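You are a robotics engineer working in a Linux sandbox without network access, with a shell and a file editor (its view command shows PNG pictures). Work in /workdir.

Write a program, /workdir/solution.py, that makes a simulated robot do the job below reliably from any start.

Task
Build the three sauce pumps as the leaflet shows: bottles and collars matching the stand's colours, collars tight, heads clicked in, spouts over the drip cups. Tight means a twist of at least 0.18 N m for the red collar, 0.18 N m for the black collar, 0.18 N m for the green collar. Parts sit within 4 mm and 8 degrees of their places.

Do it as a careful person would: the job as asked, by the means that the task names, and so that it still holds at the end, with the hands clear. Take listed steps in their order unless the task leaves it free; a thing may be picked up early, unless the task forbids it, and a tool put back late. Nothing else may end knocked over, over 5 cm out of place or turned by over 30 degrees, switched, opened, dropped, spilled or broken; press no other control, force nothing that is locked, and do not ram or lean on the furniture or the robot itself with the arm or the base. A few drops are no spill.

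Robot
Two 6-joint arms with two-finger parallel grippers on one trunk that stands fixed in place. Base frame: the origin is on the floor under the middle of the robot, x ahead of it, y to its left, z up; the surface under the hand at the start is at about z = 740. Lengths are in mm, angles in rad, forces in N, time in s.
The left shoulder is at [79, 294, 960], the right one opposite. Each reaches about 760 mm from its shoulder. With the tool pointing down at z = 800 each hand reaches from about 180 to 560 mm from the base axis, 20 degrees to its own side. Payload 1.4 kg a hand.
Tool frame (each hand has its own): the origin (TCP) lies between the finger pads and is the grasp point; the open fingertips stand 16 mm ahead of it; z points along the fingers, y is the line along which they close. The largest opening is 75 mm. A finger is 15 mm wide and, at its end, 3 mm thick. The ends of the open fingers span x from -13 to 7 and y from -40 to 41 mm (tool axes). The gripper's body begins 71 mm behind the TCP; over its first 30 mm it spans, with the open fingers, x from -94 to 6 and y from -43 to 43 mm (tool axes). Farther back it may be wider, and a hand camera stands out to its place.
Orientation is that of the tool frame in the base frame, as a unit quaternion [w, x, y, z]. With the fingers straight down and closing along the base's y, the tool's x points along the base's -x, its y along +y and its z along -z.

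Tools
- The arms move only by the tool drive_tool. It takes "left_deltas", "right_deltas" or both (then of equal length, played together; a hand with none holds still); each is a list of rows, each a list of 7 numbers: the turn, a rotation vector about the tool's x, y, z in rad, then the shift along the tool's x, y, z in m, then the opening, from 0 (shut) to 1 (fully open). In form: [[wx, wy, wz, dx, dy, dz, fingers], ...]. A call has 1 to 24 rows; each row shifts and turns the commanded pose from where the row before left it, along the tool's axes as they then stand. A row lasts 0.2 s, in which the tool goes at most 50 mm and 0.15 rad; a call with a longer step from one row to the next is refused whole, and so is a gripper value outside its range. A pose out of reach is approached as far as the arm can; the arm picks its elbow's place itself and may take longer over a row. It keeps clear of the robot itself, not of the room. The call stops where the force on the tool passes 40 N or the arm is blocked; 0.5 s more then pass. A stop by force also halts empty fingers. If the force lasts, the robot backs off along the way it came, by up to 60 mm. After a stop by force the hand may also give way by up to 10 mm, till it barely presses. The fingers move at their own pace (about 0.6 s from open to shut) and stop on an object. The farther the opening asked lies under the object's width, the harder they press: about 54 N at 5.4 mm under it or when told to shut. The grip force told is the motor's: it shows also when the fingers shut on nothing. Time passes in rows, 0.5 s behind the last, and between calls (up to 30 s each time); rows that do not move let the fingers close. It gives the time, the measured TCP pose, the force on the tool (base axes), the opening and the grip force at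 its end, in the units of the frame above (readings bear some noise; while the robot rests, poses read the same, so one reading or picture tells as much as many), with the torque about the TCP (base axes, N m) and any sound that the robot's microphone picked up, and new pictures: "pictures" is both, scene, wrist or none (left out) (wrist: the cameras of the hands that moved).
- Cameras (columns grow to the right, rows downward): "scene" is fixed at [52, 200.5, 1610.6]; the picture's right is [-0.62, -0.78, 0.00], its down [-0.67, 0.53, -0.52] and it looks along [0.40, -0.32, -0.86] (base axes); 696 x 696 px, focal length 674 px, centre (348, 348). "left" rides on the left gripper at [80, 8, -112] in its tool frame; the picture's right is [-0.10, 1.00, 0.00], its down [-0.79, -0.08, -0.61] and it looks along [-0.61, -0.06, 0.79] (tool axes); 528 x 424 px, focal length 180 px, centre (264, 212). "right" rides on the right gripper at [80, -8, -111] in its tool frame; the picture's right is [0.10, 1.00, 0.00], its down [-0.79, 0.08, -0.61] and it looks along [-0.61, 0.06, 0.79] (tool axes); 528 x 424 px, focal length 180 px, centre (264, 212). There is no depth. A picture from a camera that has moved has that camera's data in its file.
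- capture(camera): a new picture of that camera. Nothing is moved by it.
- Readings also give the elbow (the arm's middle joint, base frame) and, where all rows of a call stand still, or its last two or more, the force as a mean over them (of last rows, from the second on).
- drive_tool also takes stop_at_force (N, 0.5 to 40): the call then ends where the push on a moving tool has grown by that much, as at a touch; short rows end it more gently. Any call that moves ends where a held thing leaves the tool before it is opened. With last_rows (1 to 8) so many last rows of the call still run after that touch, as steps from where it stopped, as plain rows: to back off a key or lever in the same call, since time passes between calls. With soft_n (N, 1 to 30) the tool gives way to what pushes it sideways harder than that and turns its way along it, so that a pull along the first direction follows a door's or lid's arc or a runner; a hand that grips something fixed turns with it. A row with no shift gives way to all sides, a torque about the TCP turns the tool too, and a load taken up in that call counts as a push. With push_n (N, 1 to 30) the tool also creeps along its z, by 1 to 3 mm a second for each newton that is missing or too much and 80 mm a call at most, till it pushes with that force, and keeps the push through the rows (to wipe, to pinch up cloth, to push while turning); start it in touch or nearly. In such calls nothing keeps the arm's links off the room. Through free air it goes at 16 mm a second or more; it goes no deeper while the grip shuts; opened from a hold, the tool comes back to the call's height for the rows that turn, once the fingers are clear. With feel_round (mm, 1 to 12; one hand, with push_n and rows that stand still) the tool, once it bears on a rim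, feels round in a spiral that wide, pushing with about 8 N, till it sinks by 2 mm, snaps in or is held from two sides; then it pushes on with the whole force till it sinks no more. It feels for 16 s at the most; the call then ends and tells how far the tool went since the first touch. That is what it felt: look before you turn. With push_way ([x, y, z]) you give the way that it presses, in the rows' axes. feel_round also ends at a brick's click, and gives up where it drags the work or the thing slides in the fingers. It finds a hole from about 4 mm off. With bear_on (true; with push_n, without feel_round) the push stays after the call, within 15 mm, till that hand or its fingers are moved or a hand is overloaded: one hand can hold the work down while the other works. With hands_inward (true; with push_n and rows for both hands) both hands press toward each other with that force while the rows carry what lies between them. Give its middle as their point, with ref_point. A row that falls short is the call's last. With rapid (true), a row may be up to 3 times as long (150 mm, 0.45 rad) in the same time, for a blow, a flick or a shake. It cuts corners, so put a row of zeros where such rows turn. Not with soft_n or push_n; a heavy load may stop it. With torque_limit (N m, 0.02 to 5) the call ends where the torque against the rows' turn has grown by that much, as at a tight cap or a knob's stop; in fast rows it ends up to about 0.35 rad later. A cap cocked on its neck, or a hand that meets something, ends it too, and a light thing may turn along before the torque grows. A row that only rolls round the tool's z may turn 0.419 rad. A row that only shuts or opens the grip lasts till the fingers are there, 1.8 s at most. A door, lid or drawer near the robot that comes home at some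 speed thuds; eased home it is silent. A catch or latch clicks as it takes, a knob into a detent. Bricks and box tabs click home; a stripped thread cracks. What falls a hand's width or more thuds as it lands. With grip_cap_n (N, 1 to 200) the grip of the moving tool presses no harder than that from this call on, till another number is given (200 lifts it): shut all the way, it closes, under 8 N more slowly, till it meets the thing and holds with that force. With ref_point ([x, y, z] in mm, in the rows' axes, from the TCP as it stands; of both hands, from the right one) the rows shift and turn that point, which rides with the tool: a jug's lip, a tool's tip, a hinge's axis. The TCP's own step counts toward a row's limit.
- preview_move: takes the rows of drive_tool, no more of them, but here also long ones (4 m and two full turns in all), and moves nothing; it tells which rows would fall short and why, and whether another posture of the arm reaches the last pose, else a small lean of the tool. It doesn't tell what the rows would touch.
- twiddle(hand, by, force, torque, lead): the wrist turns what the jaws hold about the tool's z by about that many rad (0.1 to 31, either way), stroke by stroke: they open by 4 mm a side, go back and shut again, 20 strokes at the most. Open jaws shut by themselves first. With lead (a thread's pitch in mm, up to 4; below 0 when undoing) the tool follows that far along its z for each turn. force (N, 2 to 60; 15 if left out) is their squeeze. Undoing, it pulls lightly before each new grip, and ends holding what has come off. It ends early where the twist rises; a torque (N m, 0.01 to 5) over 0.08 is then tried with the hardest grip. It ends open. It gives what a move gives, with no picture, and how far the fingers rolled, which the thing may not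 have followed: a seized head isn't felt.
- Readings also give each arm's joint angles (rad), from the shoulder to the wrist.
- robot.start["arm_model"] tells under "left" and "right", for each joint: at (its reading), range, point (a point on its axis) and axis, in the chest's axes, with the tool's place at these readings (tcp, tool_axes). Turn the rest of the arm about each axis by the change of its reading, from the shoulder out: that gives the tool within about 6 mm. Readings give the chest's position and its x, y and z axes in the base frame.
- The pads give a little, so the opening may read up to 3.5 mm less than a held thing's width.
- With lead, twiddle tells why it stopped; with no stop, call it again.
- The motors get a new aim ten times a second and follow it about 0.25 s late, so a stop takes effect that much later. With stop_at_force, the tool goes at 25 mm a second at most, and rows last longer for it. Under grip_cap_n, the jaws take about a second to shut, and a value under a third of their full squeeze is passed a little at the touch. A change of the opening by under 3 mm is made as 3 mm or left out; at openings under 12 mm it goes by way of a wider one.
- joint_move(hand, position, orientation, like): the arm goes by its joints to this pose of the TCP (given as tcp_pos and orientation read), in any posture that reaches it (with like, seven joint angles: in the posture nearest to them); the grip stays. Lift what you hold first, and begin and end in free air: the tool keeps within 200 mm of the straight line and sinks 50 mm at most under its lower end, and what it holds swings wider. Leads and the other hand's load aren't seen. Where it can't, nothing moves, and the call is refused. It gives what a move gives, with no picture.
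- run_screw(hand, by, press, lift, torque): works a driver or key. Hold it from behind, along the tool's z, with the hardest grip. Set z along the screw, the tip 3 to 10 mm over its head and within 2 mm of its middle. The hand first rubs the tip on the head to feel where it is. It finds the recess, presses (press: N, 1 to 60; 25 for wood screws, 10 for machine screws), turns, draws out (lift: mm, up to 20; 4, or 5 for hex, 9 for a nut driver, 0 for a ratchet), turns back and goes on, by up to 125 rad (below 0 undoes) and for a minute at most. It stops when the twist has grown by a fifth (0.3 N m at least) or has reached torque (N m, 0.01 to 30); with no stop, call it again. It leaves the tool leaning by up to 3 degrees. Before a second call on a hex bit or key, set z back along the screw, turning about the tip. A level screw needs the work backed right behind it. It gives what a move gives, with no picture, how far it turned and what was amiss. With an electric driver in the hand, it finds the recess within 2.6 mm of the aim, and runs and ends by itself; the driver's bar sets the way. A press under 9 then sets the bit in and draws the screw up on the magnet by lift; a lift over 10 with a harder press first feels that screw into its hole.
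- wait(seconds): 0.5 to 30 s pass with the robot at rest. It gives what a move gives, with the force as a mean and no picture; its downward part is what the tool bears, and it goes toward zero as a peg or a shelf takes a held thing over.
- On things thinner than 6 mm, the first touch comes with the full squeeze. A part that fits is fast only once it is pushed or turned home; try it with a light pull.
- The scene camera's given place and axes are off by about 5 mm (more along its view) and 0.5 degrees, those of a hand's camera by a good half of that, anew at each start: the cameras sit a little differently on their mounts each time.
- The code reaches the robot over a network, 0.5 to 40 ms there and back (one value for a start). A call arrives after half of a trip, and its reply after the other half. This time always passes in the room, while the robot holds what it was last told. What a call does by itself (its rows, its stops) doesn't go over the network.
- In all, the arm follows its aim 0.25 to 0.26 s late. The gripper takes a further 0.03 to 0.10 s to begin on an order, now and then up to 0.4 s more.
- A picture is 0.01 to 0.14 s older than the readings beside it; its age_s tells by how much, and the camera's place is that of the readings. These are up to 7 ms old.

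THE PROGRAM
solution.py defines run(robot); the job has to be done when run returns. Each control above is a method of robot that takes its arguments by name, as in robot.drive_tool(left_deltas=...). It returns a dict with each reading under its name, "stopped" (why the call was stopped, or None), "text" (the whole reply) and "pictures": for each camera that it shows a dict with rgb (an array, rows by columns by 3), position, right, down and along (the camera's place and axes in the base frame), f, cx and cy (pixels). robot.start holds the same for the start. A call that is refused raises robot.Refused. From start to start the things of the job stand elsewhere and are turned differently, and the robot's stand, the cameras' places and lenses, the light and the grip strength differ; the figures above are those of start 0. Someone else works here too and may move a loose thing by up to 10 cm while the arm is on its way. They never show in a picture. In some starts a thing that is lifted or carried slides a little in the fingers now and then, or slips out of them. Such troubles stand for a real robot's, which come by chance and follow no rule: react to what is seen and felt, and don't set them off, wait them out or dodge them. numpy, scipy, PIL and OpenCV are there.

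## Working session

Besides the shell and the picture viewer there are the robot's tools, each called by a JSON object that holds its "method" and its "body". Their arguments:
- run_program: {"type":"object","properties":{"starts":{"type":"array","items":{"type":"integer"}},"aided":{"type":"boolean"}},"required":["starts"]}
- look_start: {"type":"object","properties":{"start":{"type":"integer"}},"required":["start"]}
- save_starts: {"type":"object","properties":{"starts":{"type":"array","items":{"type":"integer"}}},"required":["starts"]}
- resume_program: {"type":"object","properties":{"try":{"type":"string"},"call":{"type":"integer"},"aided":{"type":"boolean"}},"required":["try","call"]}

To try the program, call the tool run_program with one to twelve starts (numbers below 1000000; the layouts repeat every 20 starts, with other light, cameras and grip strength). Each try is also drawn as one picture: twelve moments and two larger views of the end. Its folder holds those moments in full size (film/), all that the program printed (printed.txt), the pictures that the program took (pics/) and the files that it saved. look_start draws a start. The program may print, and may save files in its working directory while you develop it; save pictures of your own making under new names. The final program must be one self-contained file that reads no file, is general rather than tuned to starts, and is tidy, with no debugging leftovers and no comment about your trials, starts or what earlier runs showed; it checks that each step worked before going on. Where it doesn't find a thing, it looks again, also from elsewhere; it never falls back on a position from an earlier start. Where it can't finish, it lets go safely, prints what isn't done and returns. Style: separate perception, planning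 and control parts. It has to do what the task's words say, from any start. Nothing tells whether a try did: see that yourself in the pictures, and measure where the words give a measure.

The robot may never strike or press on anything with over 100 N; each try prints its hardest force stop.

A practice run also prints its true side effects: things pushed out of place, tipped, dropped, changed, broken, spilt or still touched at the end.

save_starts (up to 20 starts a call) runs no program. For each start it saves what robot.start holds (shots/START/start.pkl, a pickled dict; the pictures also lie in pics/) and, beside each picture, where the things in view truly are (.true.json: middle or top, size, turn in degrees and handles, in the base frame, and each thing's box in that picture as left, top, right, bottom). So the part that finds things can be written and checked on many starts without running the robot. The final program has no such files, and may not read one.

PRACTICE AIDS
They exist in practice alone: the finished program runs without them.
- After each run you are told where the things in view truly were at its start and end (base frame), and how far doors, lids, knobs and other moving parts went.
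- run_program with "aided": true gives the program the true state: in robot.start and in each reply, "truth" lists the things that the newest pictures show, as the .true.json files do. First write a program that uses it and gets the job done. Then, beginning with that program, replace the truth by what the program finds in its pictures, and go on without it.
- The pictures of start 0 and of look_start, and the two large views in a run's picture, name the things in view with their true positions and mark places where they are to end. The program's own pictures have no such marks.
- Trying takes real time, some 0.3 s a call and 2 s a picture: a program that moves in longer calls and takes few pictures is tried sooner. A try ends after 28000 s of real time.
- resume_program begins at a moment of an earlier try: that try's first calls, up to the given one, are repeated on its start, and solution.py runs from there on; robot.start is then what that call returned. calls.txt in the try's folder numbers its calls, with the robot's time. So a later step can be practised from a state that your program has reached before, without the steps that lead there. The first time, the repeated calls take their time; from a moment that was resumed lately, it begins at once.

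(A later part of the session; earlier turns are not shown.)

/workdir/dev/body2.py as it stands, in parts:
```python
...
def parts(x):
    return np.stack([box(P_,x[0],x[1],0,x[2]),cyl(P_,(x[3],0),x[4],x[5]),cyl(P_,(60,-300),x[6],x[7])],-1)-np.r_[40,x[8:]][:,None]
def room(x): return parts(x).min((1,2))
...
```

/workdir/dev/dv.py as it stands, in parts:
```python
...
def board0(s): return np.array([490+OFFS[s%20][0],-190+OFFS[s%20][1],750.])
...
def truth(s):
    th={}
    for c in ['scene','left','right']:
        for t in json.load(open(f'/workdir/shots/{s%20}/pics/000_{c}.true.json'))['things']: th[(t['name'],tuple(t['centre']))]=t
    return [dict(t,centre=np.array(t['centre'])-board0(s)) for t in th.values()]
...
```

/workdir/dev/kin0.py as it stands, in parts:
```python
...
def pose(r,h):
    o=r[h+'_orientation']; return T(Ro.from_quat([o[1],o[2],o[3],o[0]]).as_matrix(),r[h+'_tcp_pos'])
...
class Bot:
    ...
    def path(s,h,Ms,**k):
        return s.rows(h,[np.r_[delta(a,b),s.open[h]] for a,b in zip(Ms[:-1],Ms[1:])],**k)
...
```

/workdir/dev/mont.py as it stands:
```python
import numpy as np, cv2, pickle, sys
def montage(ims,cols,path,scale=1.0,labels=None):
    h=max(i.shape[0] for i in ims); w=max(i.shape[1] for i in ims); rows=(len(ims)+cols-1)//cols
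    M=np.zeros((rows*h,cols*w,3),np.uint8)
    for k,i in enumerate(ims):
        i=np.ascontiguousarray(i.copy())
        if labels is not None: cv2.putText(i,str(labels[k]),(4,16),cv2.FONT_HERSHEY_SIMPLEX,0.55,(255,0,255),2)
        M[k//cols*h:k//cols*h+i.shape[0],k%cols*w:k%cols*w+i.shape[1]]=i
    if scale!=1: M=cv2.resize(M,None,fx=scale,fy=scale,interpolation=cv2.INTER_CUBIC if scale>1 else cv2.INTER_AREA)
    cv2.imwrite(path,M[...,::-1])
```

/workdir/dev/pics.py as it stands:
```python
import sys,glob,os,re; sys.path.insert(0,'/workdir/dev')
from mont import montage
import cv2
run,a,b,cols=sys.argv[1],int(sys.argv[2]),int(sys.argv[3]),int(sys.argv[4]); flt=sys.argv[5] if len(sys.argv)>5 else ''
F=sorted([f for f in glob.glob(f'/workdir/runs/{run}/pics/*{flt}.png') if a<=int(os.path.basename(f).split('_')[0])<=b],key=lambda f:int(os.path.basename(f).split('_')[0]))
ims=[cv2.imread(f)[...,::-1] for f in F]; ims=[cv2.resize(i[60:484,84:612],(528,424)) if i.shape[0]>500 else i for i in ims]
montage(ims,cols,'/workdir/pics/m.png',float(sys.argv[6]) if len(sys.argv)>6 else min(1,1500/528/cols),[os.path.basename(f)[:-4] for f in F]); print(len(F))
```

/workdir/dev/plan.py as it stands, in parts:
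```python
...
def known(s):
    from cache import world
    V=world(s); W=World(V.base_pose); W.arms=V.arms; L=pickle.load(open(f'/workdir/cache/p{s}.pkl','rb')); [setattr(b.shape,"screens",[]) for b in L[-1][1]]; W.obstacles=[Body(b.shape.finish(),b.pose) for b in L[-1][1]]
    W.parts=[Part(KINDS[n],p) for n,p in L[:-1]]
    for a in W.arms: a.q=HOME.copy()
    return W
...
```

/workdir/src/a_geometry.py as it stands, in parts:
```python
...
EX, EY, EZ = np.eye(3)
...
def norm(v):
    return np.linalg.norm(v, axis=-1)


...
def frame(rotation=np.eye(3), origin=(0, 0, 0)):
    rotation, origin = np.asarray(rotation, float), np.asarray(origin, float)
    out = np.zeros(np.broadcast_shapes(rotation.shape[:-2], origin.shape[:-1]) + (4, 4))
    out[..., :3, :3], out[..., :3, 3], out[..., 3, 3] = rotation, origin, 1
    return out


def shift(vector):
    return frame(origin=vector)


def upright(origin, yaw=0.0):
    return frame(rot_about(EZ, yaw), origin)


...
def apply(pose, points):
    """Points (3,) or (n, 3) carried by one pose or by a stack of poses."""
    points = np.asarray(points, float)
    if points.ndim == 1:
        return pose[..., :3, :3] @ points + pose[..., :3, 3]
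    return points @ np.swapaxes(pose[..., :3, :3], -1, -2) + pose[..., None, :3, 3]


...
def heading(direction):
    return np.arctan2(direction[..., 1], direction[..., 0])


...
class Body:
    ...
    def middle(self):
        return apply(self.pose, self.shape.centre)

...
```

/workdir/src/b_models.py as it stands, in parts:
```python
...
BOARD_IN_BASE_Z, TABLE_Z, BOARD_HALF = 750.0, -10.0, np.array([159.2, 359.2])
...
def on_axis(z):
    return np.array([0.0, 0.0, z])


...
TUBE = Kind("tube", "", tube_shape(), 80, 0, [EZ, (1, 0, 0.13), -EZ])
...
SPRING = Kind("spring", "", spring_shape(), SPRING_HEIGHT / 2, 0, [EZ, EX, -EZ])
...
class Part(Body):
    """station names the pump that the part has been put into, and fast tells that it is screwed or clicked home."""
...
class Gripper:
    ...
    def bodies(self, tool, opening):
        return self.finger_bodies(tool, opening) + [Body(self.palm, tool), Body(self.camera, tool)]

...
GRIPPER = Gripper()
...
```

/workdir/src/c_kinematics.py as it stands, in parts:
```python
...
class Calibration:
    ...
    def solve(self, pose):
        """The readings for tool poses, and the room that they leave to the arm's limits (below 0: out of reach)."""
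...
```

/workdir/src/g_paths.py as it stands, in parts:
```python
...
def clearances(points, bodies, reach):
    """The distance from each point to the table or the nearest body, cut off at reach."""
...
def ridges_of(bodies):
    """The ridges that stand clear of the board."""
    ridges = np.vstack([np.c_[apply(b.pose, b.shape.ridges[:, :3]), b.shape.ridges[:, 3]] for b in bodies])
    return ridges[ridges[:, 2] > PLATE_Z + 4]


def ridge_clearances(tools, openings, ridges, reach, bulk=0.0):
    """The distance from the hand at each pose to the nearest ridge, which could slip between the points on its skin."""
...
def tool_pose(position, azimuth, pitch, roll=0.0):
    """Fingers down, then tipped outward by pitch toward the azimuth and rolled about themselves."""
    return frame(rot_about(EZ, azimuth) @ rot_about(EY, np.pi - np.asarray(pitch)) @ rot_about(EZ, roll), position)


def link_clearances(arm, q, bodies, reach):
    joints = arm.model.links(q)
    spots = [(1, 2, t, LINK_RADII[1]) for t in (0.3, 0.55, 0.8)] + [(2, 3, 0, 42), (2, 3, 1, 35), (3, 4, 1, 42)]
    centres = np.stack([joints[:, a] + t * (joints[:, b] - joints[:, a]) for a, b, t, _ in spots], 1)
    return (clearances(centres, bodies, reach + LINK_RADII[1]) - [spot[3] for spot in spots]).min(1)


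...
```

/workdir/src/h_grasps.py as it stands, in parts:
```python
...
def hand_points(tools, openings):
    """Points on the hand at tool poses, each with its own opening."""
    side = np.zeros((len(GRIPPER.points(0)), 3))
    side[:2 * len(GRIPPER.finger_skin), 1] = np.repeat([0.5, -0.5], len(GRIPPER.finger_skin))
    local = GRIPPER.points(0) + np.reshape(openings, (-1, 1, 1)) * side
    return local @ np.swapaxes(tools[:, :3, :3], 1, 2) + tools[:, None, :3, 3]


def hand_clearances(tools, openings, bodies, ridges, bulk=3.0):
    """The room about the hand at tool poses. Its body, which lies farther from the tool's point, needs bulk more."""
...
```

View /workdir/pics/m.png

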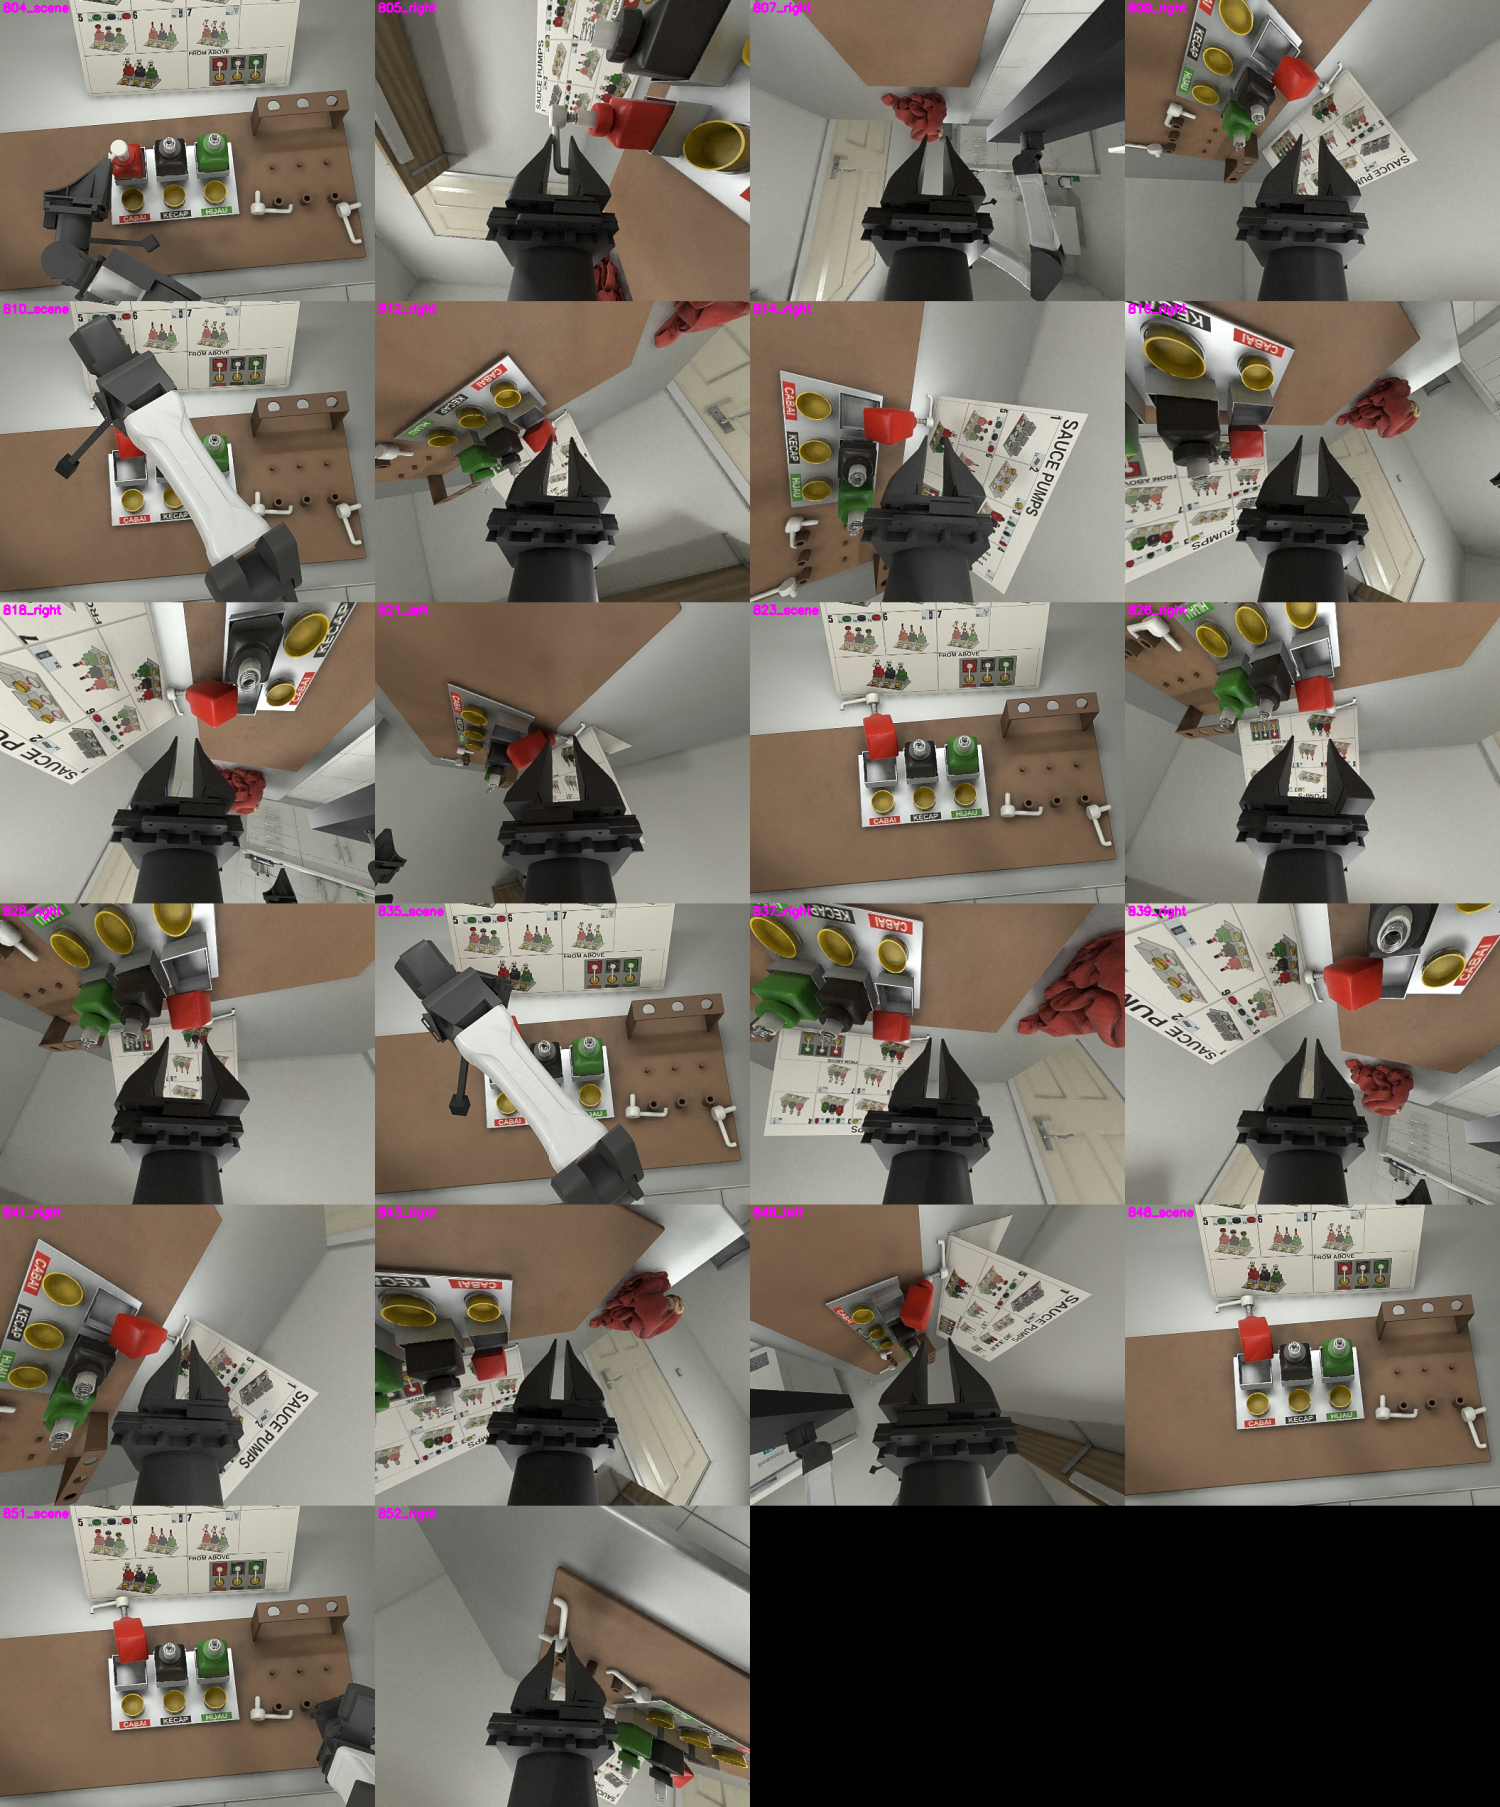

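```bash
cd /workdir
python - <<'E'
import sys; sys.path[:0]=['/workdir/src','/workdir/dev']
from dv import *
for s in range(20):
    T=truth(s); out=[]
    for t in T:
        c=t['centre']; n=t['name']
        if any(k in n for k in ('tube','spring','head','collar','bottle','cup')) and (c[0]>135 or (c[0]>85 and abs(c[1]+255)<110 and not (abs(c[0]-125)<2 and c[2]>50)) or c[0]<-150):
            out.append(f"{n.split()[-1] if 'pump' in n else n}({c[0]:.0f},{c[1]:.0f},{c[2]:.0f} t{t.get('tilt',0):.0f} y{t.get('yaw',0):.0f})")
    print(s,board0(s)[:2],len(T),' '.join(out))
print(T[0])
E
```

```text
0 [ 490. -190.] 16 tube(92,-178,15 t87 y13) spring(183,-254,8 t0 y175) drip cup(-170,-7,6 t23 y167) spring(182,-134,-3 t90 y-90) black collar(-189,173,-2 t0 y26)
1 [ 490. -240.] 16 drip cup(-166,325,8 t33 y168) tube(152,-353,12 t99 y-14) drip cup(-169,202,7 t25 y-165) red collar(-151,29,8 t0 y50)
2 [ 440. -140.] 16 drip cup(-165,24,8 t33 y-102) black bottle(139,129,52 t0 y94) drip cup(-177,203,5 t18 y157)
3 [540. -40.] 16 drip cup(-182,37,0 t0 y156) black bottle(202,346,42 t0 y162) tube(186,-100,1 t83 y-167) spring(178,-246,8 t0 y101) tube(160,-309,8 t78 y-147) red collar(-174,215,4 t18 y61)
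4 [ 440. -140.] 16 tube(201,-152,2 t82 y-157) drip cup(-181,17,0 t0 y154) drip cup(-167,180,7 t28 y-103) green bottle(233,282,17 t90 y5)
5 [ 440. -240.] 16 drip cup(-185,67,0 t0 y-115) black bottle(136,182,52 t0 y159) spring(138,-30,18 t0 y110)
6 [ 490. -140.] 16 drip cup(144,55,10 t0 y-45) spring(191,-278,8 t0 y24) green bottle(233,296,17 t90 y179) drip cup(-151,21,10 t0 y-48) head(148,-104,10 t90 y-82) black collar(-171,279,5 t20 y-116) head(-152,-57,4 t90 y106)
7 [ 440. -190.] 16 tube(109,-160,65 t6 y98) spring(171,-202,8 t0 y75) tube(-164,-167,5 t89 y103) drip cup(-177,124,5 t18 y66)
8 [ 490. -240.] 16 tube(164,-167,5 t89 y27) spring(178,-74,3 t70 y139) tube(174,-7,2 t82 y-25) green bottle(193,317,42 t0 y1) drip cup(-165,230,8 t32 y-87)
9 [440. -90.] 16 tube(167,-58,5 t89 y167) drip cup(141,87,10 t0 y-76) spring(-151,-290,18 t0 y172) tube(161,-285,5 t89 y45)
10 [ 440. -240.] 16 drip cup(-175,36,5 t19 y175) tube(169,-75,8 t76 y20) drip cup(142,28,10 t0 y161) green bottle(198,319,42 t0 y-32) tube(159,-339,8 t78 y-164) drip cup(-168,188,7 t27 y-138)
11 [440. -90.] 16 tube(138,-13,11 t91 y123) drip cup(-157,94,10 t0 y136) spring(151,-93,18 t0 y-176) drip cup(-152,305,10 t0 y-121) green bottle(201,282,42 t0 y-73) tube(159,-312,5 t89 y78) black collar(147,52,8 t0 y116)
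12 [ 490. -140.] 16 drip cup(145,196,10 t0 y-117) black bottle(145,72,52 t0 y-98) tube(144,-88,10 t80 y-54) green bottle(136,287,52 t0 y57) drip cup(-173,285,6 t20 y-29) black collar(-185,147,-2 t0 y-104)
13 [ 490. -190.] 16 tube(150,-14,8 t78 y-34) drip cup(-172,91,6 t21 y109) black bottle(177,327,49 t17 y-129) tube(87,-245,12 t82 y-125) tube(140,-359,10 t90 y97) drip cup(-167,350,8 t28 y71) red collar(-186,226,-2 t0 y-75) head(-153,-29,4 t78 y-154)
14 [ 490. -190.] 16 spring(171,-269,8 t0 y114) green bottle(152,277,52 t0 y-92) head(-168,-202,5 t90 y140)
15 [ 440. -140.] 16 drip cup(-183,17,0 t0 y-129) spring(171,-269,8 t0 y-177) green bottle(198,341,42 t0 y170) drip cup(-181,206,0 t0 y15)
16 [ 440. -190.] 16 tube(91,-254,11 t83 y-103) spring(155,-104,18 t0 y-139) black bottle(202,282,42 t0 y15) tube(-160,-254,8 t78 y22) spring(155,-72,18 t0 y-104) black collar(-188,123,-2 t0 y-164) head(-158,-56,0 t93 y-112)
17 [ 440. -140.] 16 drip cup(-181,63,4 t14 y32) black bottle(148,82,52 t0 y-100) tube(153,-23,12 t96 y145) tube(165,-344,50 t0 y32)
18 [ 490. -190.] 16 red bottle(141,140,52 t0 y-97) tube(95,-160,11 t83 y-16) spring(178,-18,2 t70 y-76) tube(146,-113,10 t90 y135) spring(146,-70,18 t0 y161) green bottle(159,290,52 t0 y-83) drip cup(-174,249,6 t20 y-57) black collar(-152,165,8 t0 y-51)
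19 [ 490. -240.] 16 spring(86,-214,18 t0 y81) green bottle(197,263,46 t13 y-75) spring(88,-325,18 t0 y91) drip cup(-187,214,0 t0 y-121)
{'name': 'red bottle', 'centre': array([ 27., 205.,  52.]), 'size': [55.0, 55.0, 104.0], 'yaw': 123.0, 'tilt': 0, 'foot_top_z': [750.0, 854.0], 'box': [394, 230, 437, 272]}
```

```bash
cd /workdir && sed -n 1,110p src/c_kinematics.py
```

```text
from b_models import *

# ======================================================================================================================
# Kinematics, and the difference between an arm's readings and where it truly is
# ======================================================================================================================

JOINT_LOW = np.array([-2.583, -1.536, 0.035, -1.536, 0.035, -2.059])
JOINT_HIGH = np.array([3.019, 2.059, 3.054, 1.536, 3.107, 2.059])
UPPER_ARM, FOREARM, WRIST_LINK, ELBOW_SET, SHOULDER_SET = 264.0, 252.25, 74.0, np.arctan2(60, 245), 20.0
LEAST_BEND = 0.35
WRIST_IN_TOOL = np.array([-44.0, 0.0, -166.29])

# The robot keeps these balls on its hand, as point and radius, off its chassis and the columns under its shoulders.
HAND_BALLS = np.array([[0, 0, 0, 44], [88, 0, -120, 28], [-44, 0, -80, 86], [*WRIST_IN_TOOL, 50]])
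CHASSIS_CORNER, COLUMN_RADIUS, COLUMN_TOP = np.array([160.0, 420.0, 850.0]), 55.0, 1005.0


def step_pose(pose, step, pivot):
    """The pose after a small turn step[:3] about the pivot and a shift step[3:]."""
    return shift(step[3:]) @ turned(pose, rot(step[:3]), pivot)


def pose_step(a, b):
    """The turn about a's origin and the shift that take pose a to pose b."""
    turn = rotvec(b[..., :3, :3] @ np.swapaxes(a[..., :3, :3], -1, -2))
    return np.concatenate([turn, b[..., :3, 3] - a[..., :3, 3]], -1)


class Chain:
    """One arm as its readings describe it, in the robot's base frame. side is 1 for left and -1 for right."""

    def __init__(self, side):
        self.side, self.root = side, np.array([60.0, 300.0 * side, 960.0])

    def joints_at(self, q):
        """Shoulder, elbow, the wrist's first joint and its middle, and the axes of the link between the last two."""
        pitch = np.cumsum(q[..., 1:4], -1) - (0, ELBOW_SET, 0)
        lengths = np.array([UPPER_ARM, FOREARM, WRIST_LINK])
        out, up = (np.concatenate([np.zeros_like(pitch[..., :1]), np.cumsum(lengths * f(pitch), -1)], -1)
                   for f in (np.sin, np.cos))
        plane = rot_about(EZ, -self.side * q[..., 0])
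        points = self.root + (SHOULDER_SET + out[..., None]) * plane[..., None, :, 0] + up[..., None] * EZ
        return points, plane @ rot_about(EY, pitch[..., 2])

    def forward(self, q):
        points, link = self.joints_at(q)
        axes = link @ rot_about(EX, -self.side * (q[..., 4] - np.pi / 2)) @ rot_about(EZ, -self.side * q[..., 5])
        return frame(axes, points[..., 3, :] - axes @ WRIST_IN_TOOL)

    def inverse(self, pose):
        """Joint angles for tool poses, and how far the arm is from being stretched out."""
        wrist = apply(pose, WRIST_IN_TOOL) - self.root
        azimuth = heading(wrist)
        axes = rot_about(EZ, -azimuth) @ pose[..., :3, :3]
        pitch = np.arctan2(axes[..., 0, 2], axes[..., 2, 2]) % (2 * np.pi)
        out = norm(wrist[..., :2]) - SHOULDER_SET - WRIST_LINK * np.sin(pitch)
        up = wrist[..., 2] - WRIST_LINK * np.cos(pitch)
        bend = np.arccos(np.clip((out ** 2 + up ** 2 - UPPER_ARM ** 2 - FOREARM ** 2) / (2 * UPPER_ARM * FOREARM), -1, 1))
        shoulder = np.arctan2(out, up) - np.arctan2(FOREARM * np.sin(bend), UPPER_ARM + FOREARM * np.cos(bend))
        q = np.stack([-self.side * azimuth, shoulder, bend + ELBOW_SET, pitch - shoulder - bend - ELBOW_SET,
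                      np.pi / 2 + self.side * np.arcsin(np.clip(axes[..., 1, 2], -1, 1)),
                      -self.side * np.arctan2(axes[..., 1, 0], axes[..., 1, 1])], -1)
        return q, UPPER_ARM + FOREARM - np.hypot(out, up)

    def body_room(self, tools):
        """How far the hand is from being stopped by the robot's own body."""
        balls = apply(tools, HAND_BALLS[:, :3])
        chassis = np.stack([balls[..., 0], np.abs(balls[..., 1]), balls[..., 2]], -1) - CHASSIS_CORNER
        column = np.stack([norm(balls[..., :2] - self.root[:2]) - COLUMN_RADIUS, balls[..., 2] - COLUMN_TOP], -1)
        return (np.minimum(norm(np.maximum(chassis, 0)), norm(np.maximum(column, 0))) - HAND_BALLS[:, 3]).min(-1)

    def sharpen(self, q, position):
        """Joint readings made to agree with the finer reading of the tool's position."""
        around = self.forward(q + np.vstack([np.zeros(6), np.eye(6) * 1e-4]))[:, :3, 3]
        jacobian = (around[1:] - around[0]).T / 1e-4
        return q + jacobian.T @ np.linalg.solve(jacobian @ jacobian.T + 100 * np.eye(3), position - around[0])

    @staticmethod
    def loads(q):
        """The arm's own weight as it bears on each joint, roughly in N m."""
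        pitch = np.cumsum(q[..., 1:4], -1) - (0, ELBOW_SET, 0)
        hand = 1.3 * np.sin(pitch[..., 2]) * (0.4 + 0.6 * np.sin(q[..., 4]))
        elbow = hand + 4.5 * np.sin(pitch[..., 1])
        shoulder = elbow + 8.0 * np.sin(pitch[..., 0])
        return np.stack([0 * hand, shoulder, elbow, hand, 0.7 * np.cos(pitch[..., 2]) * np.cos(q[..., 4]), 0 * hand], -1)


class Calibration:
    """Learns from located pictures where an arm's tool truly is on the board for given readings.

    Its numbers: the robot's pose (6), joint offsets (6), joint give per load (6) and an offset of the tool (6).
    """

    SPREAD = np.r_[[0.015] * 3, [20.0] * 3, [0.05] * 6, [0.002] * 6, [0.004] * 3, [1.5] * 3]
    SCATTER = np.r_[[0.003] * 3, [0.8] * 3]

    def __init__(self, chain, base_pose):
        self.chain, self.base_guess = chain, base_pose
        self.numbers, self.covariance = np.zeros(len(self.SPREAD)), np.diag(self.SPREAD ** 2)
        self.readings, self.poses, self.weights = [], [], []

    def _base(self, numbers):
        return step_pose(self.base_guess, numbers[:6], apply(self.base_guess, self.chain.root))

    def _true_joints(self, q, numbers):
        return q + numbers[6:12] + numbers[12:18] * self.chain.loads(q)

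    def tool(self, q, numbers=None):
        numbers = self.numbers if numbers is None else numbers
        offset = frame(rot(numbers[18:21]), numbers[21:])
```

```bash
cd /workdir && cat > dev/brute.py <<'E'
from plan import *
from dv import truth
def search(W,p,sites,width,rng,n=60000):
    arm=W.arms[1]; bodies=W.bodies([p]); ridges=ridges_of(bodies); ax=p.pose[:3,2]
    res={}
    site=apply(p.pose,np.outer(rng.uniform(*sites,n),EZ)); dep=rng.uniform(5,12.5,n); px=rng.uniform(-3,3,n)
    R=tool_pose(np.zeros(3),rng.uniform(-1.7,1.7,n),rng.uniform(0,1.45,n),rng.uniform(-np.pi,np.pi,n))[:,:3,:3]
    T=frame(R,site-np.einsum('nij,nj->ni',R,np.c_[px,0*px,dep]))
    skew=np.degrees(np.arcsin(np.abs(R[:,:,1]@ax)))
    ok=apply(T,GRIPPER.extremes)[...,2].min(1)>TABLE_Z
    T,skew=T[ok],skew[ok]; q,room=arm.model.solve(T); ok=room>0.03; T,skew,q,room=T[ok],skew[ok],q[ok],room[ok]
    op=width*np.cos(np.radians(skew))+16*np.sin(np.radians(skew))+6
    c=np.concatenate([hand_clearances(T[k:k+500],op[k:k+500],bodies,ridges) for k in range(0,len(T),500)])
    c=np.minimum(c,link_clearances(arm,q,bodies,15)-6)
    out=[]
    for a in range(0,90,15):
        m=np.flatnonzero((skew>=a)&(skew<a+15))
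        if len(m):
            k=m[c[m].argmax()]; out.append(f"{a}:{c[k]:.1f}"+(f"(az{np.degrees(heading(T[k,:3,2])):.0f} t{np.degrees(np.arccos(-T[k,2,2])):.0f} xz{T[k,2,0]:.1f} n{(c[m]>1).sum()})" if c[k]>0 else ''))
    return ' '.join(out)
if __name__=='__main__':
  rng=np.random.default_rng(0)
  for s in (0,3,6,7,14,15):
    W=known(s); t=[t for t in truth(s) if t['name']=='spring' and t['centre'][0]>165 and t['tilt']==0][0]
    W.parts=[p for p in W.parts if norm(p.middle-t['centre'])>15]; p=Part(SPRING,upright(t['centre']-18*EZ)); W.parts.append(p)
    print(s,t['centre'],search(W,p,(22,33),13.7,rng),flush=True)
E
time python dev/brute.py
```

```text
0 [ 183. -254.    8.] 0:-0.0 15:-0.1 30:-1.0 45:-0.3 60:-1.7 75:-5.3
3 [ 178. -246.    8.] 0:-2.0 15:-1.6 30:-0.7 45:-0.6 60:-0.8 75:-5.0
6 [ 191. -278.    8.] 0:-0.5 15:-0.2 30:-0.1 45:-0.3 60:-1.4 75:-4.6
7 [ 171. -202.    8.] 0:-0.0 15:-0.0 30:-0.1 45:3.4(az-70 t50 xz0.0 n6) 60:2.2(az-73 t64 xz0.0 n2) 75:-5.8
14 [ 171. -269.    8.] 0:-0.6 15:-0.3 30:-0.8 45:-1.1 60:0.1(az15 t71 xz-0.0 n0) 75:-5.5
15 [ 171. -269.    8.] 0:-2.4 15:-0.5 30:-1.1 45:-2.7 60:-1.7 75:-4.7
real	0m13.745s
user	0m13.480s
sys	0m0.240s
```

```bash
cd /workdir && cat > dev/brute.py <<'E'
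from plan import *
from dv import truth
def evaluate(W,p,X,width,bodies,ridges,sites):
    arm=W.arms[1]; ax=p.pose[:3,2]
    site=apply(p.pose,np.outer(X[:,0],EZ)); R=tool_pose(np.zeros(3),X[:,3],X[:,4],X[:,5])[:,:3,:3]
    T=frame(R,site-np.einsum('nij,nj->ni',R,np.c_[X[:,2],0*X[:,2],X[:,1]]))
    skew=np.degrees(np.arcsin(np.abs(R[:,:,1]@ax))); q,room=arm.model.solve(T)
    op=width*np.cos(np.radians(skew))+16*np.sin(np.radians(skew))+6
    pts=hand_points(T,op); d=clearances(pts,bodies,9)
    c=np.minimum.reduce([d.min(1),ridge_clearances(T,op,ridges,9),link_clearances(arm,q,bodies,15)-6,(room-0.02)*200])
    return c-0.004*np.maximum(3-d,0).sum(1),c,skew,T,room
def search(W,p,sites,width,rng,bands=((0,8),(8,25),(25,45),(45,65),(65,90))):
    bodies=W.bodies([p]); ridges=ridges_of(bodies); lo=np.array([sites[0],5,-3,-1.7,0,-np.pi]); hi=np.array([sites[1],12.5,3,1.7,1.5,np.pi]); out=[]
    X0=rng.uniform(lo,hi,(60000,6)); R=tool_pose(np.zeros(3),X0[:,3],X0[:,4],X0[:,5]); sk=np.degrees(np.arcsin(np.abs(R[:,:3,1]@p.pose[:3,2])))
    T=shift(p.middle)@R; ok=(W.arms[1].model.solve(T)[1]>-0.05)&(apply(T,GRIPPER.extremes)[...,2].min(1)>-25)
    for a,b in bands:
        X=X0[ok&(sk>=a)&(sk<b)][:500]
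        if len(X)<10: continue
        f=evaluate(W,p,X,width,bodies,ridges,sites)[0]; k=np.argsort(-f)[:40]; X,f=X[k],f[k]
        for it in range(22):
            Y=np.clip(np.repeat(X,6,0)+rng.normal(size=(len(X)*6,6))*[3,2,1.5,.15,.1,.15]*0.9**it,lo,hi); g,c,skew,_,_=evaluate(W,p,Y,width,bodies,ridges,sites)
            g=np.where((skew>=a)&(skew<b),g,-99).reshape(-1,6); j=g.argmax(1); better=g.max(1)>f
            X[better]=Y.reshape(-1,6,6)[np.arange(len(X)),j][better]; f=np.maximum(f,g.max(1))
            if it in(6,12): k=np.argsort(-f)[:len(f)//2]; X,f=X[k],f[k]
        g,c,skew,T,room=evaluate(W,p,X,width,bodies,ridges,sites); k=g.argmax()
        out.append(f"\n   skew {skew[k]:.0f}: room {c[k]:.1f} az {np.degrees(X[k,3]):.0f} tilt {np.degrees(X[k,4]):.0f} roll {np.degrees(X[k,5]):.0f} site {X[k,0]:.0f} dep {X[k,1]:.0f} reach {room[k]:.2f}" if c[k]>-1 else '')
    return ''.join(out)
def one(s):
    rng=np.random.default_rng(0)
    W=known(s); t=[t for t in truth(s) if t['name']=='spring' and t['centre'][0]>165 and t['tilt']==0][0]
    W.parts=[p for p in W.parts if norm(p.middle-t['centre'])>15]; p=Part(SPRING,upright(t['centre']-18*EZ)); W.parts.append(p)
    return f"{s} {t['centre']}"+search(W,p,(22,33),13.7,rng)
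if __name__=='__main__':
    from multiprocessing import Pool
    for o in Pool(2).imap(one,(0,3,6,7,14,15)): print(o)
E
time python dev/brute.py
```

```text
0 [ 183. -254.    8.]
   skew 51: room -0.4 az -65 tilt 61 roll -62 site 22 dep 5 reach 0.03
   skew 77: room -0.6 az -69 tilt 77 roll -86 site 32 dep 5 reach 0.02
3 [ 178. -246.    8.]
   skew 65: room 0.2 az -20 tilt 65 roll 88 site 22 dep 10 reach 0.34
   skew 71: room 2.7 az -7 tilt 71 roll 89 site 30 dep 12 reach 0.47
6 [ 191. -278.    8.]
7 [ 171. -202.    8.]
   skew 44: room 5.4 az -67 tilt 44 roll -92 site 25 dep 12 reach 0.09
   skew 62: room 8.9 az -72 tilt 62 roll -89 site 33 dep 11 reach 0.07
   skew 66: room 7.0 az -71 tilt 66 roll -91 site 33 dep 7 reach 0.14
14 [ 171. -269.    8.]
   skew 65: room 0.7 az 5 tilt 65 roll -88 site 25 dep 6 reach 0.35
   skew 72: room 4.0 az 9 tilt 72 roll -89 site 33 dep 12 reach 0.32
15 [ 171. -269.    8.]
real	0m25.079s
user	0m46.324s
sys	0m0.606s
```

```bash
cd /workdir && cat > /tmp/b2.py <<'E'
import sys; sys.path[:0]=['/workdir/dev']
from brute import *
C=[(0,182,-134),(3,187,-100),(3,160,-309),(8,164,-168),(8,176,-73),(9,161,-285),(10,160,-339),(11,159,-312),(13,141,-359),(18,94,-161),(18,176,-19),(7,109,-160),(17,165,-344)]
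def two(c):
    s,x,y=c; rng=np.random.default_rng(0); W=known(s); p=min(W.parts,key=lambda p:norm(p.middle[:2]-(x,y)))
    if norm(p.middle[:2]-(x,y))>15: return f"{c} not detected"
    B=((0,8),(8,25),(25,45))
    o=f"{s} {p.kind} {p.middle.round()} ends {apply(p.pose,on_axis(0)).round()} {apply(p.pose,on_axis(119 if p.kind is TUBE else 36)).round()}"
    if p.kind is TUBE: return o+' thin'+search(W,p,(4,54),8,rng,B)+'\n  body'+search(W,p,(70,87),20.8,rng,B)+'\n  top'+search(W,p,(101,116),20.8,rng,B)
    return o+search(W,p,(4,32),13.7,rng,B)
from multiprocessing import Pool
for o in Pool(2).imap(two,C): print(o.replace('\n   ',' | '))
E
time python /tmp/b2.py | sed 's/site/s/g; s/room/r/g; s/reach/re/g; s/skew/sk/g'
```

```text
0 spring [ 181. -134.   -3.] ends [ 163. -134.   -3.] [ 199. -134.   -3.] | sk 8: r 1.7 az -14 tilt 30 roll -8 s 32 dep 12 re 0.06 | sk 24: r 2.6 az -24 tilt 29 roll -0 s 27 dep 12 re 0.04 | sk 27: r 2.5 az -27 tilt 29 roll -0 s 20 dep 12 re 0.11
3 tube [ 187. -100.    2.] ends [180. -41.  -5.] [ 194. -158.   10.] thin | sk 39: r 0.5 az 31 tilt 50 roll -38 s 53 dep 12 re 0.04
  body | sk 24: r -0.0 az 15 tilt 47 roll -66 s 87 dep 12 re 0.08 | sk 45: r 1.0 az 10 tilt 49 roll -48 s 85 dep 12 re 0.04
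  top | sk 7: r 1.0 az -12 tilt 53 roll -101 s 110 dep 12 re 0.03 | sk 24: r 2.3 az -0 tilt 49 roll -76 s 113 dep 12 re 0.05 | sk 27: r 2.3 az -4 tilt 51 roll -75 s 116 dep 12 re 0.04
(3, 160, -309) not detected
8 tube [ 164. -168.    7.] ends [ 137. -115.    7.] [ 192. -221.    7.] thin | sk 7: r 2.6 az -56 tilt 34 roll -0 s 6 dep 12 re 0.09 | sk 10: r 1.5 az -24 tilt 13 roll -130 s 11 dep 12 re 0.06 | sk 37: r 2.6 az -25 tilt 36 roll 0 s 12 dep 12 re 0.37
  body | sk 43: r 1.2 az -43 tilt 41 roll -94 s 87 dep 12 re 0.05
  top | sk 39: r 0.3 az -47 tilt 47 roll -94 s 101 dep 12 re 0.04
8 spring [176. -73.   7.] ends [158. -72.   7.] [194. -74.   7.] | sk 7: r 6.5 az 9 tilt 31 roll 7 s 8 dep 12 re 0.05 | sk 17: r 6.1 az -18 tilt 36 roll -39 s 28 dep 12 re 0.05 | sk 28: r 7.6 az -17 tilt 32 roll 17 s 20 dep 12 re 0.06
9 tube [ 161. -285.    7.] ends [ 118. -243.    6.] [ 203. -326.    7.] thin
  body | sk 7: r -0.9 az 46 tilt 59 roll 97 s 87 dep 10 re 0.12
  top | sk 0: r 2.3 az 35 tilt 46 roll 83 s 115 dep 12 re 0.06 | sk 15: r 3.2 az 33 tilt 37 roll 94 s 110 dep 12 re 0.04 | sk 33: r 2.7 az 37 tilt 43 roll 117 s 116 dep 12 re 0.05
10 tube [ 160. -339.   10.] ends [ 174. -395.   -2.] [ 145. -283.   22.] thin | sk 0: r 4.5 az 3 tilt 40 roll 89 s 29 dep 12 re 0.07 | sk 10: r 4.6 az -1 tilt 38 roll 74 s 33 dep 12 re 0.08 | sk 31: r 3.6 az -6 tilt 30 roll 111 s 23 dep 12 re 0.05
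  body | sk 6: r 0.1 az -12 tilt 60 roll -99 s 87 dep 12 re 0.16 | sk 9: r -0.0 az -9 tilt 60 roll -101 s 87 dep 12 re 0.09
  top | sk 7: r 4.9 az -6 tilt 63 roll -96 s 116 dep 12 re 0.17 | sk 8: r 4.1 az -2 tilt 64 roll -95 s 116 dep 12 re 0.15 | sk 30: r -0.5 az -27 tilt 55 roll 115 s 116 dep 12 re 0.07
11 tube [ 159. -312.    5.] ends [ 101. -300.    5.] [ 217. -324.    6.] thin
  body | sk 8: r 0.3 az -43 tilt 25 roll -42 s 87 dep 10 re 0.02 | sk 21: r 2.7 az -41 tilt 25 roll -54 s 87 dep 9 re 0.04 | sk 42: r 3.3 az -53 tilt 28 roll -90 s 87 dep 12 re 0.04
  top | sk 6: r 4.3 az 31 tilt 41 roll 44 s 114 dep 12 re 0.05 | sk 24: r 4.8 az 23 tilt 35 roll 14 s 116 dep 9 re 0.08 | sk 33: r 6.3 az 24 tilt 34 roll 4 s 116 dep 7 re 0.06
13 tube [ 141. -359.   12.] ends [  82. -366.   13.] [ 200. -352.   10.] thin | sk 2: r 9.0 az 20 tilt 52 roll 24 s 9 dep 12 re 0.38 | sk 25: r 9.0 az 10 tilt 41 roll 38 s 9 dep 12 re 0.32 | sk 30: r 9.0 az 2 tilt 40 roll 36 s 13 dep 12 re 0.39
  body | sk 5: r 0.8 az 20 tilt 58 roll 34 s 76 dep 12 re 0.03 | sk 17: r 5.2 az 19 tilt 59 roll 57 s 73 dep 12 re 0.07 | sk 25: r 4.6 az 16 tilt 54 roll 63 s 71 dep 12 re 0.04
  top | sk 25: r 3.1 az 12 tilt 59 roll 68 s 101 dep 12 re 0.06 | sk 37: r 3.3 az 8 tilt 52 roll 93 s 106 dep 12 re 0.04
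18 tube [  94. -161.   12.] ends [ 112. -104.    5.] [  77. -217.   20.] thin | sk 1: r 3.3 az 37 tilt 37 roll -44 s 53 dep 12 re 0.60 | sk 16: r 3.2 az 52 tilt 5 roll -37 s 50 dep 12 re 0.22 | sk 27: r 2.6 az 81 tilt 7 roll -19 s 50 dep 12 re 0.21
  body | sk 0: r 2.6 az 3 tilt 33 roll -76 s 84 dep 12 re 0.61 | sk 9: r 1.8 az 6 tilt 34 roll -64 s 81 dep 12 re 0.76 | sk 32: r 2.6 az -53 tilt 9 roll -158 s 70 dep 12 re 0.23
  top | sk 8: r 3.8 az -24 tilt 28 roll 89 s 116 dep 9 re 0.37 | sk 17: r 4.3 az -9 tilt 25 roll 78 s 116 dep 12 re 0.71 | sk 25: r 3.8 az -8 tilt 31 roll 69 s 116 dep 12 re 0.77
18 spring [176. -19.   7.] ends [158. -20.   7.] [194. -18.   7.] | sk 7: r 9.0 az 13 tilt 29 roll 3 s 15 dep 12 re 0.11 | sk 11: r 9.0 az 18 tilt 30 roll 4 s 22 dep 12 re 0.07 | sk 26: r 8.9 az 21 tilt 29 roll -8 s 19 dep 12 re 0.07
7 tube [ 109. -160.   65.] ends [ 109. -167.    6.] [ 109. -154.  124.] thin | sk 0: r 7.9 az -93 tilt 0 roll 177 s 54 dep 11 re 0.31 | sk 9: r 7.8 az -3 tilt 9 roll -93 s 54 dep 11 re 0.45 | sk 28: r 7.8 az -0 tilt 29 roll -90 s 54 dep 11 re 0.45
  body | sk 2: r 9.0 az 44 tilt 3 roll -50 s 86 dep 8 re 0.34 | sk 10: r 9.0 az 22 tilt 9 roll -78 s 82 dep 7 re 0.27 | sk 37: r 9.0 az 8 tilt 38 roll -85 s 85 dep 11 re 0.40
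  top | sk 2: r 9.0 az 19 tilt 16 roll -24 s 115 dep 6 re 0.40 | sk 11: r 9.0 az -72 tilt 48 roll -166 s 113 dep 9 re 0.53 | sk 34: r 9.0 az -37 tilt 39 roll -81 s 109 dep 11 re 0.76
(17, 165, -344) not detected
real	0m42.655s
user	1m21.218s
sys	0m1.268s
```

```bash
cd /workdir && sed -n 110,165p src/c_kinematics.py; cat src/e_world.py | sed -n 8,120p; grep -n "^def " src/f_track.py src/f_detect.py; awk '/^def follow_board/,/^def [a-eg-z]/' src/f_track.py
```

```text
        offset = frame(rot(numbers[18:21]), numbers[21:])
        return self._base(numbers) @ self.chain.forward(self._true_joints(q, numbers)) @ offset

    def links(self, q):
        """Shoulder, elbow, the wrist's first joint, its middle and the end of its motor."""
        points, link = self.chain.joints_at(self._true_joints(q, self.numbers))
        points = np.concatenate([points, points[..., 3:, :] - 70 * link[..., None, :, 0]], -2)
        base = self._base(self.numbers)
        return points @ base[:3, :3].T + base[:3, 3]

    def solve(self, pose):
        """The readings for tool poses, and the room that they leave to the arm's limits (below 0: out of reach)."""
        offset = frame(rot(self.numbers[18:21]), self.numbers[21:])
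        true, stretch = self.chain.inverse(inverse(self._base(self.numbers)) @ pose @ inverse(offset))
        q = 2 * true - self._true_joints(true, self.numbers)
        q = q + true - self._true_joints(q, self.numbers)
        room = np.min([np.minimum(a - JOINT_LOW, JOINT_HIGH - a).min(-1) for a in (q, true)], 0)
        bend = np.minimum(q[..., 2], true[..., 2]) - ELBOW_SET
        body = self.chain.body_room(self.chain.forward(q))
        return q, np.min([room, 0.7 * (bend - LEAST_BEND), stretch / 15, body / 100], 0)

    def _jacobian(self, q):
        now = self.tool(q)
        steps = np.diag(self.SPREAD * 1e-3)
        return np.stack([pose_step(now, self.tool(q, self.numbers + s)) / s.sum() for s in steps], -1)

    def doubt(self, q):
        """Covariance of the tool's pose at these readings."""
        jacobian = self._jacobian(q)
        return jacobian @ self.covariance @ jacobian.T + np.diag(self.SCATTER ** 2)

    def move_frame(self, motion):
        self.base_guess, self.poses = motion @ self.base_guess, [motion @ pose for pose in self.poses]

    def learn(self, q, pose, information):
        """Takes in a tool pose that was seen at readings q."""
        self.readings.append(q)
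        self.poses.append(pose)
        self.weights.append(np.linalg.inv(np.linalg.inv(information) + np.diag(self.SCATTER ** 2)))
        q, poses, weights = np.array(self.readings), np.array(self.poses), np.array(self.weights)
        for _ in range(3 if len(q) < 6 else 1):
            miss, jacobian = pose_step(self.tool(q), poses), self._jacobian(q)
            trust = 1 / (1 + np.einsum("ni,nij,nj->n", miss, weights, miss) / 40) if len(q) > 5 else np.ones(len(q))
            weighted = np.swapaxes(jacobian, 1, 2) @ weights * trust[:, None, None]
            self.covariance = np.linalg.inv((weighted @ jacobian).sum(0) + np.diag(self.SPREAD ** -2))
            self.numbers = self.numbers + self.covariance @ (np.einsum("nki,ni->k", weighted, miss)
                                                             - self.numbers / self.SPREAD ** 2)


LINK_RADII = (50.0, 55.0, 42.0, 42.0)
LINK_SHAPES = [link_shape(*size) for size in zip((UPPER_ARM, FOREARM, WRIST_LINK, 70), LINK_RADII)]


class ArmState:
    """What is known of one arm: its readings, its calibration, its camera's mount and what it holds."""


class World:
    """unseen holds room that is shunned till it has been looked at, and doubted the places where a part was not."""

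    def __init__(self, base_pose):
        self.base_pose = base_pose
        self.arms = [ArmState(name, base_pose) for name in ("left", "right")]
        self.parts, self.obstacles, self.unseen, self.doubted = [], [], [], []
        self.scene_pose = None
        self.rejected = []  #dbg

    def bodies(self, without=()):
        """All that rests in the room."""
        held = [arm.held for arm in self.arms]
        return FIXTURE + self.obstacles + [p for p in self.parts if p not in held and p not in without]

    def all_but(self, part):
        """Everything else that may hide a part, held things too."""
        return FIXTURE + self.obstacles + [p for p in self.parts if p is not part]

    def other(self, arm):
        return self.arms[1 - self.arms.index(arm)]

    def missing(self):
        return list((Counter(KIT) - Counter(part.kind for part in self.parts)).elements())

    def loose(self):
        return [body for body in self.bodies() if isinstance(body, Part) and body.station is None]

    def seated(self, name, colour):
        return next((part for part in self.parts if part.kind.name == name and part.station == colour), None)

    def stack(self, name, colour):
        """The parts of a pump that guide the named one, the foremost first."""
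        return [self.seated(guide, colour) for guide in FITTINGS[name].guides]

    def spot(self, name, colour, level):
        """The point at a level on the axis along which the named part goes in."""
        for guide in self.stack(name, colour)[:1]:
            return apply(guide.pose, on_axis(level - guide.pose[2, 3]))
        return np.array([RING_X if name == CUP.name else POCKET_X, STATION_Y[colour], level])

    def forget(self, part):
        self.parts.remove(part)
        self.doubted.append(part.middle)


def fit_mount(arm, pictures, openings):
    """Finds where the hand's camera sits from the outlines of the fingers."""
    views = [View(picture, arm.mount) for picture in pictures]

    def measure(pose, about):
        pairs = []
        for view, opening in zip(views, openings):
            view.pose, bodies = pose, GRIPPER.bodies(np.eye(4), opening)[:3]
            edges = Edges(view, bodies[:2], bodies)
            pairs.append((edges, -edges.jacobian(about)))
        return pairs

    return fit_pose(arm.mount, np.zeros(3), spread(0.1 * DEG, 1.5), measure, (5, 3, 2, 1, 0.7))


def hand_view(world, arm, picture, unsure=()):
    """A hand camera's picture with its true pose, found from what rests in it; the arm's calibration learns from it."""
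    tool_in_camera = inverse(arm.mount)
    guess, pivot = arm.tool @ arm.mount, tool_in_camera[:3, 3]
    view = View(picture, guess, GRIPPER.bodies(tool_in_camera, arm.opening)[:3], world.other(arm).bodies())
    scene, doubt = world.bodies(), arm.model.doubt(arm.q)
    if arm.held:
        scene = scene + [Body(arm.held.shape, arm.tool @ arm.in_hand)]
    blur = view.focal * (np.sqrt(doubt.diagonal()[:3].max()) + np.sqrt(doubt.diagonal()[3:].max()) / 300)
    marks = FIXTURE if len(Edges(view, FIXTURE, scene)) > 350 else world.bodies(unsure)
    fit = fit_camera(view, marks, scene, doubt, (2.5, 1.2, 0.7), pivot) if blur < 3.5 else Fit(guess, None)
    if fit.support < 0.45:
        first, view.pose = fit, guess
        search_camera(view, 4 * doubt, pivot)
        fit = max(first, fit_camera(view, marks, scene, doubt, (6, 3, 1.5, 1, 0.7), pivot), key=lambda f: f.support)
    view.located = fit.support > 0.33 and fit.count > 25
    view.pose, view.fit = fit.pose if view.located else guess, fit
    if view.located:
        arm.saw_tool_at(view.pose @ tool_in_camera, fit.information / 4 + np.linalg.inv(spread(0.1, 100)))
    return view


def scene_view(world, picture):
    view = View(picture, world.base_pose @ picture_pose(picture) if world.scene_pose is None else world.scene_pose)
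    view.others = [body for arm in world.arms for body in arm.bodies()]
    return view


def locate_scene_camera(world, view):
    world.scene_pose = fit_camera(view, FIXTURE, world.bodies(), spread(0.03, 15), (8, 4, 2, 1, 0.7)).pose


def follow_board(world, view):
    """The board is loose. If the fixed camera shows it pushed, all that does not ride on it gets its new place."""
    others = [body for body in world.all_but(None) if body not in FIXTURE]

    def fit(turn, way, widths):
        covariance = np.diag(np.square([1e-5, 1e-5, turn, way, way, 1e-3]))
        return fit_body([view], FIXTURE[0], others, covariance, widths, along=FIXTURE[1:])

    still, pushed = fit(1e-5, 1e-3, (1,)), fit(0.05, 20, (14, 7, 3, 1.5, 1))
    if pushed.support < max(0.3, still.support + 0.08):
        return
    back = inverse(pushed.pose)
    P('BOARD MOVED', pose_step(np.eye(4), pushed.pose) * D6, still.support, pushed.support)  #dbg
    view.pose = world.scene_pose = back @ world.scene_pose
    for body in world.obstacles + [part for part in world.loose() if ground(part.middle) < 0]:
        body.pose = back @ body.pose
    for arm in world.arms:
        arm.model.move_frame(back)
        arm.seen_miss = np.zeros(6)
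src/f_track.py:10:def farthest_shift(part, pose):
src/f_track.py:17:def refit_resting(world, part, views, turn=2 * DEG, way=1.5, may_flip=False):
src/f_track.py:38:def refit_seated(world, part, views, way, along=()):
src/f_track.py:56:def refit_head(world, head, views, reach=np.pi):
src/f_track.py:68:def steer_by(world, arm, view, stack, point):
src/f_track.py:81:def fit_held(world, arm, view, swing, slide, widths):
src/f_track.py:90:def set_held(arm, pose):
src/f_track.py:95:def refit_held(world, arm, view):
src/f_track.py:101:def notice_slip(world, arm, view):
src/f_track.py:124:def check_loose_parts(world, views, low, high):
src/f_track.py:135:def seat_of(world, part, colour):
src/f_track.py:143:def spout_miss(head):
src/f_track.py:148:def is_done(part):
src/f_track.py:155:def sits_right(world, part, views):
src/f_track.py:177:def recognise_seated(world):
src/f_detect.py:11:def ramp(value, low, high):
src/f_detect.py:15:def blurred(image, sigma):
src/f_detect.py:19:def find_leaflet(views):
src/f_detect.py:46:def render(view, bodies, step=2):
src/f_detect.py:56:def local_level(image, weight, sigma):
src/f_detect.py:127:def vote(evidence, images, points):
src/f_detect.py:195:def find_heaps(world, views, low, high):
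src/f_detect.py:213:def best_views(views, body, count):
src/f_detect.py:224:def laid_to_rest(kind, pose):
src/f_detect.py:231:def flipped(kind, pose):
src/f_detect.py:235:def spun(pose, count):
src/f_detect.py:240:def fit_part(views, part, scene, turn, way, widths):
src/f_detect.py:252:def find_parts(world, views, wanted, low, high):
src/f_detect.py:292:def find_missing(world, views, low, high, names=tuple(FITTINGS)):
```

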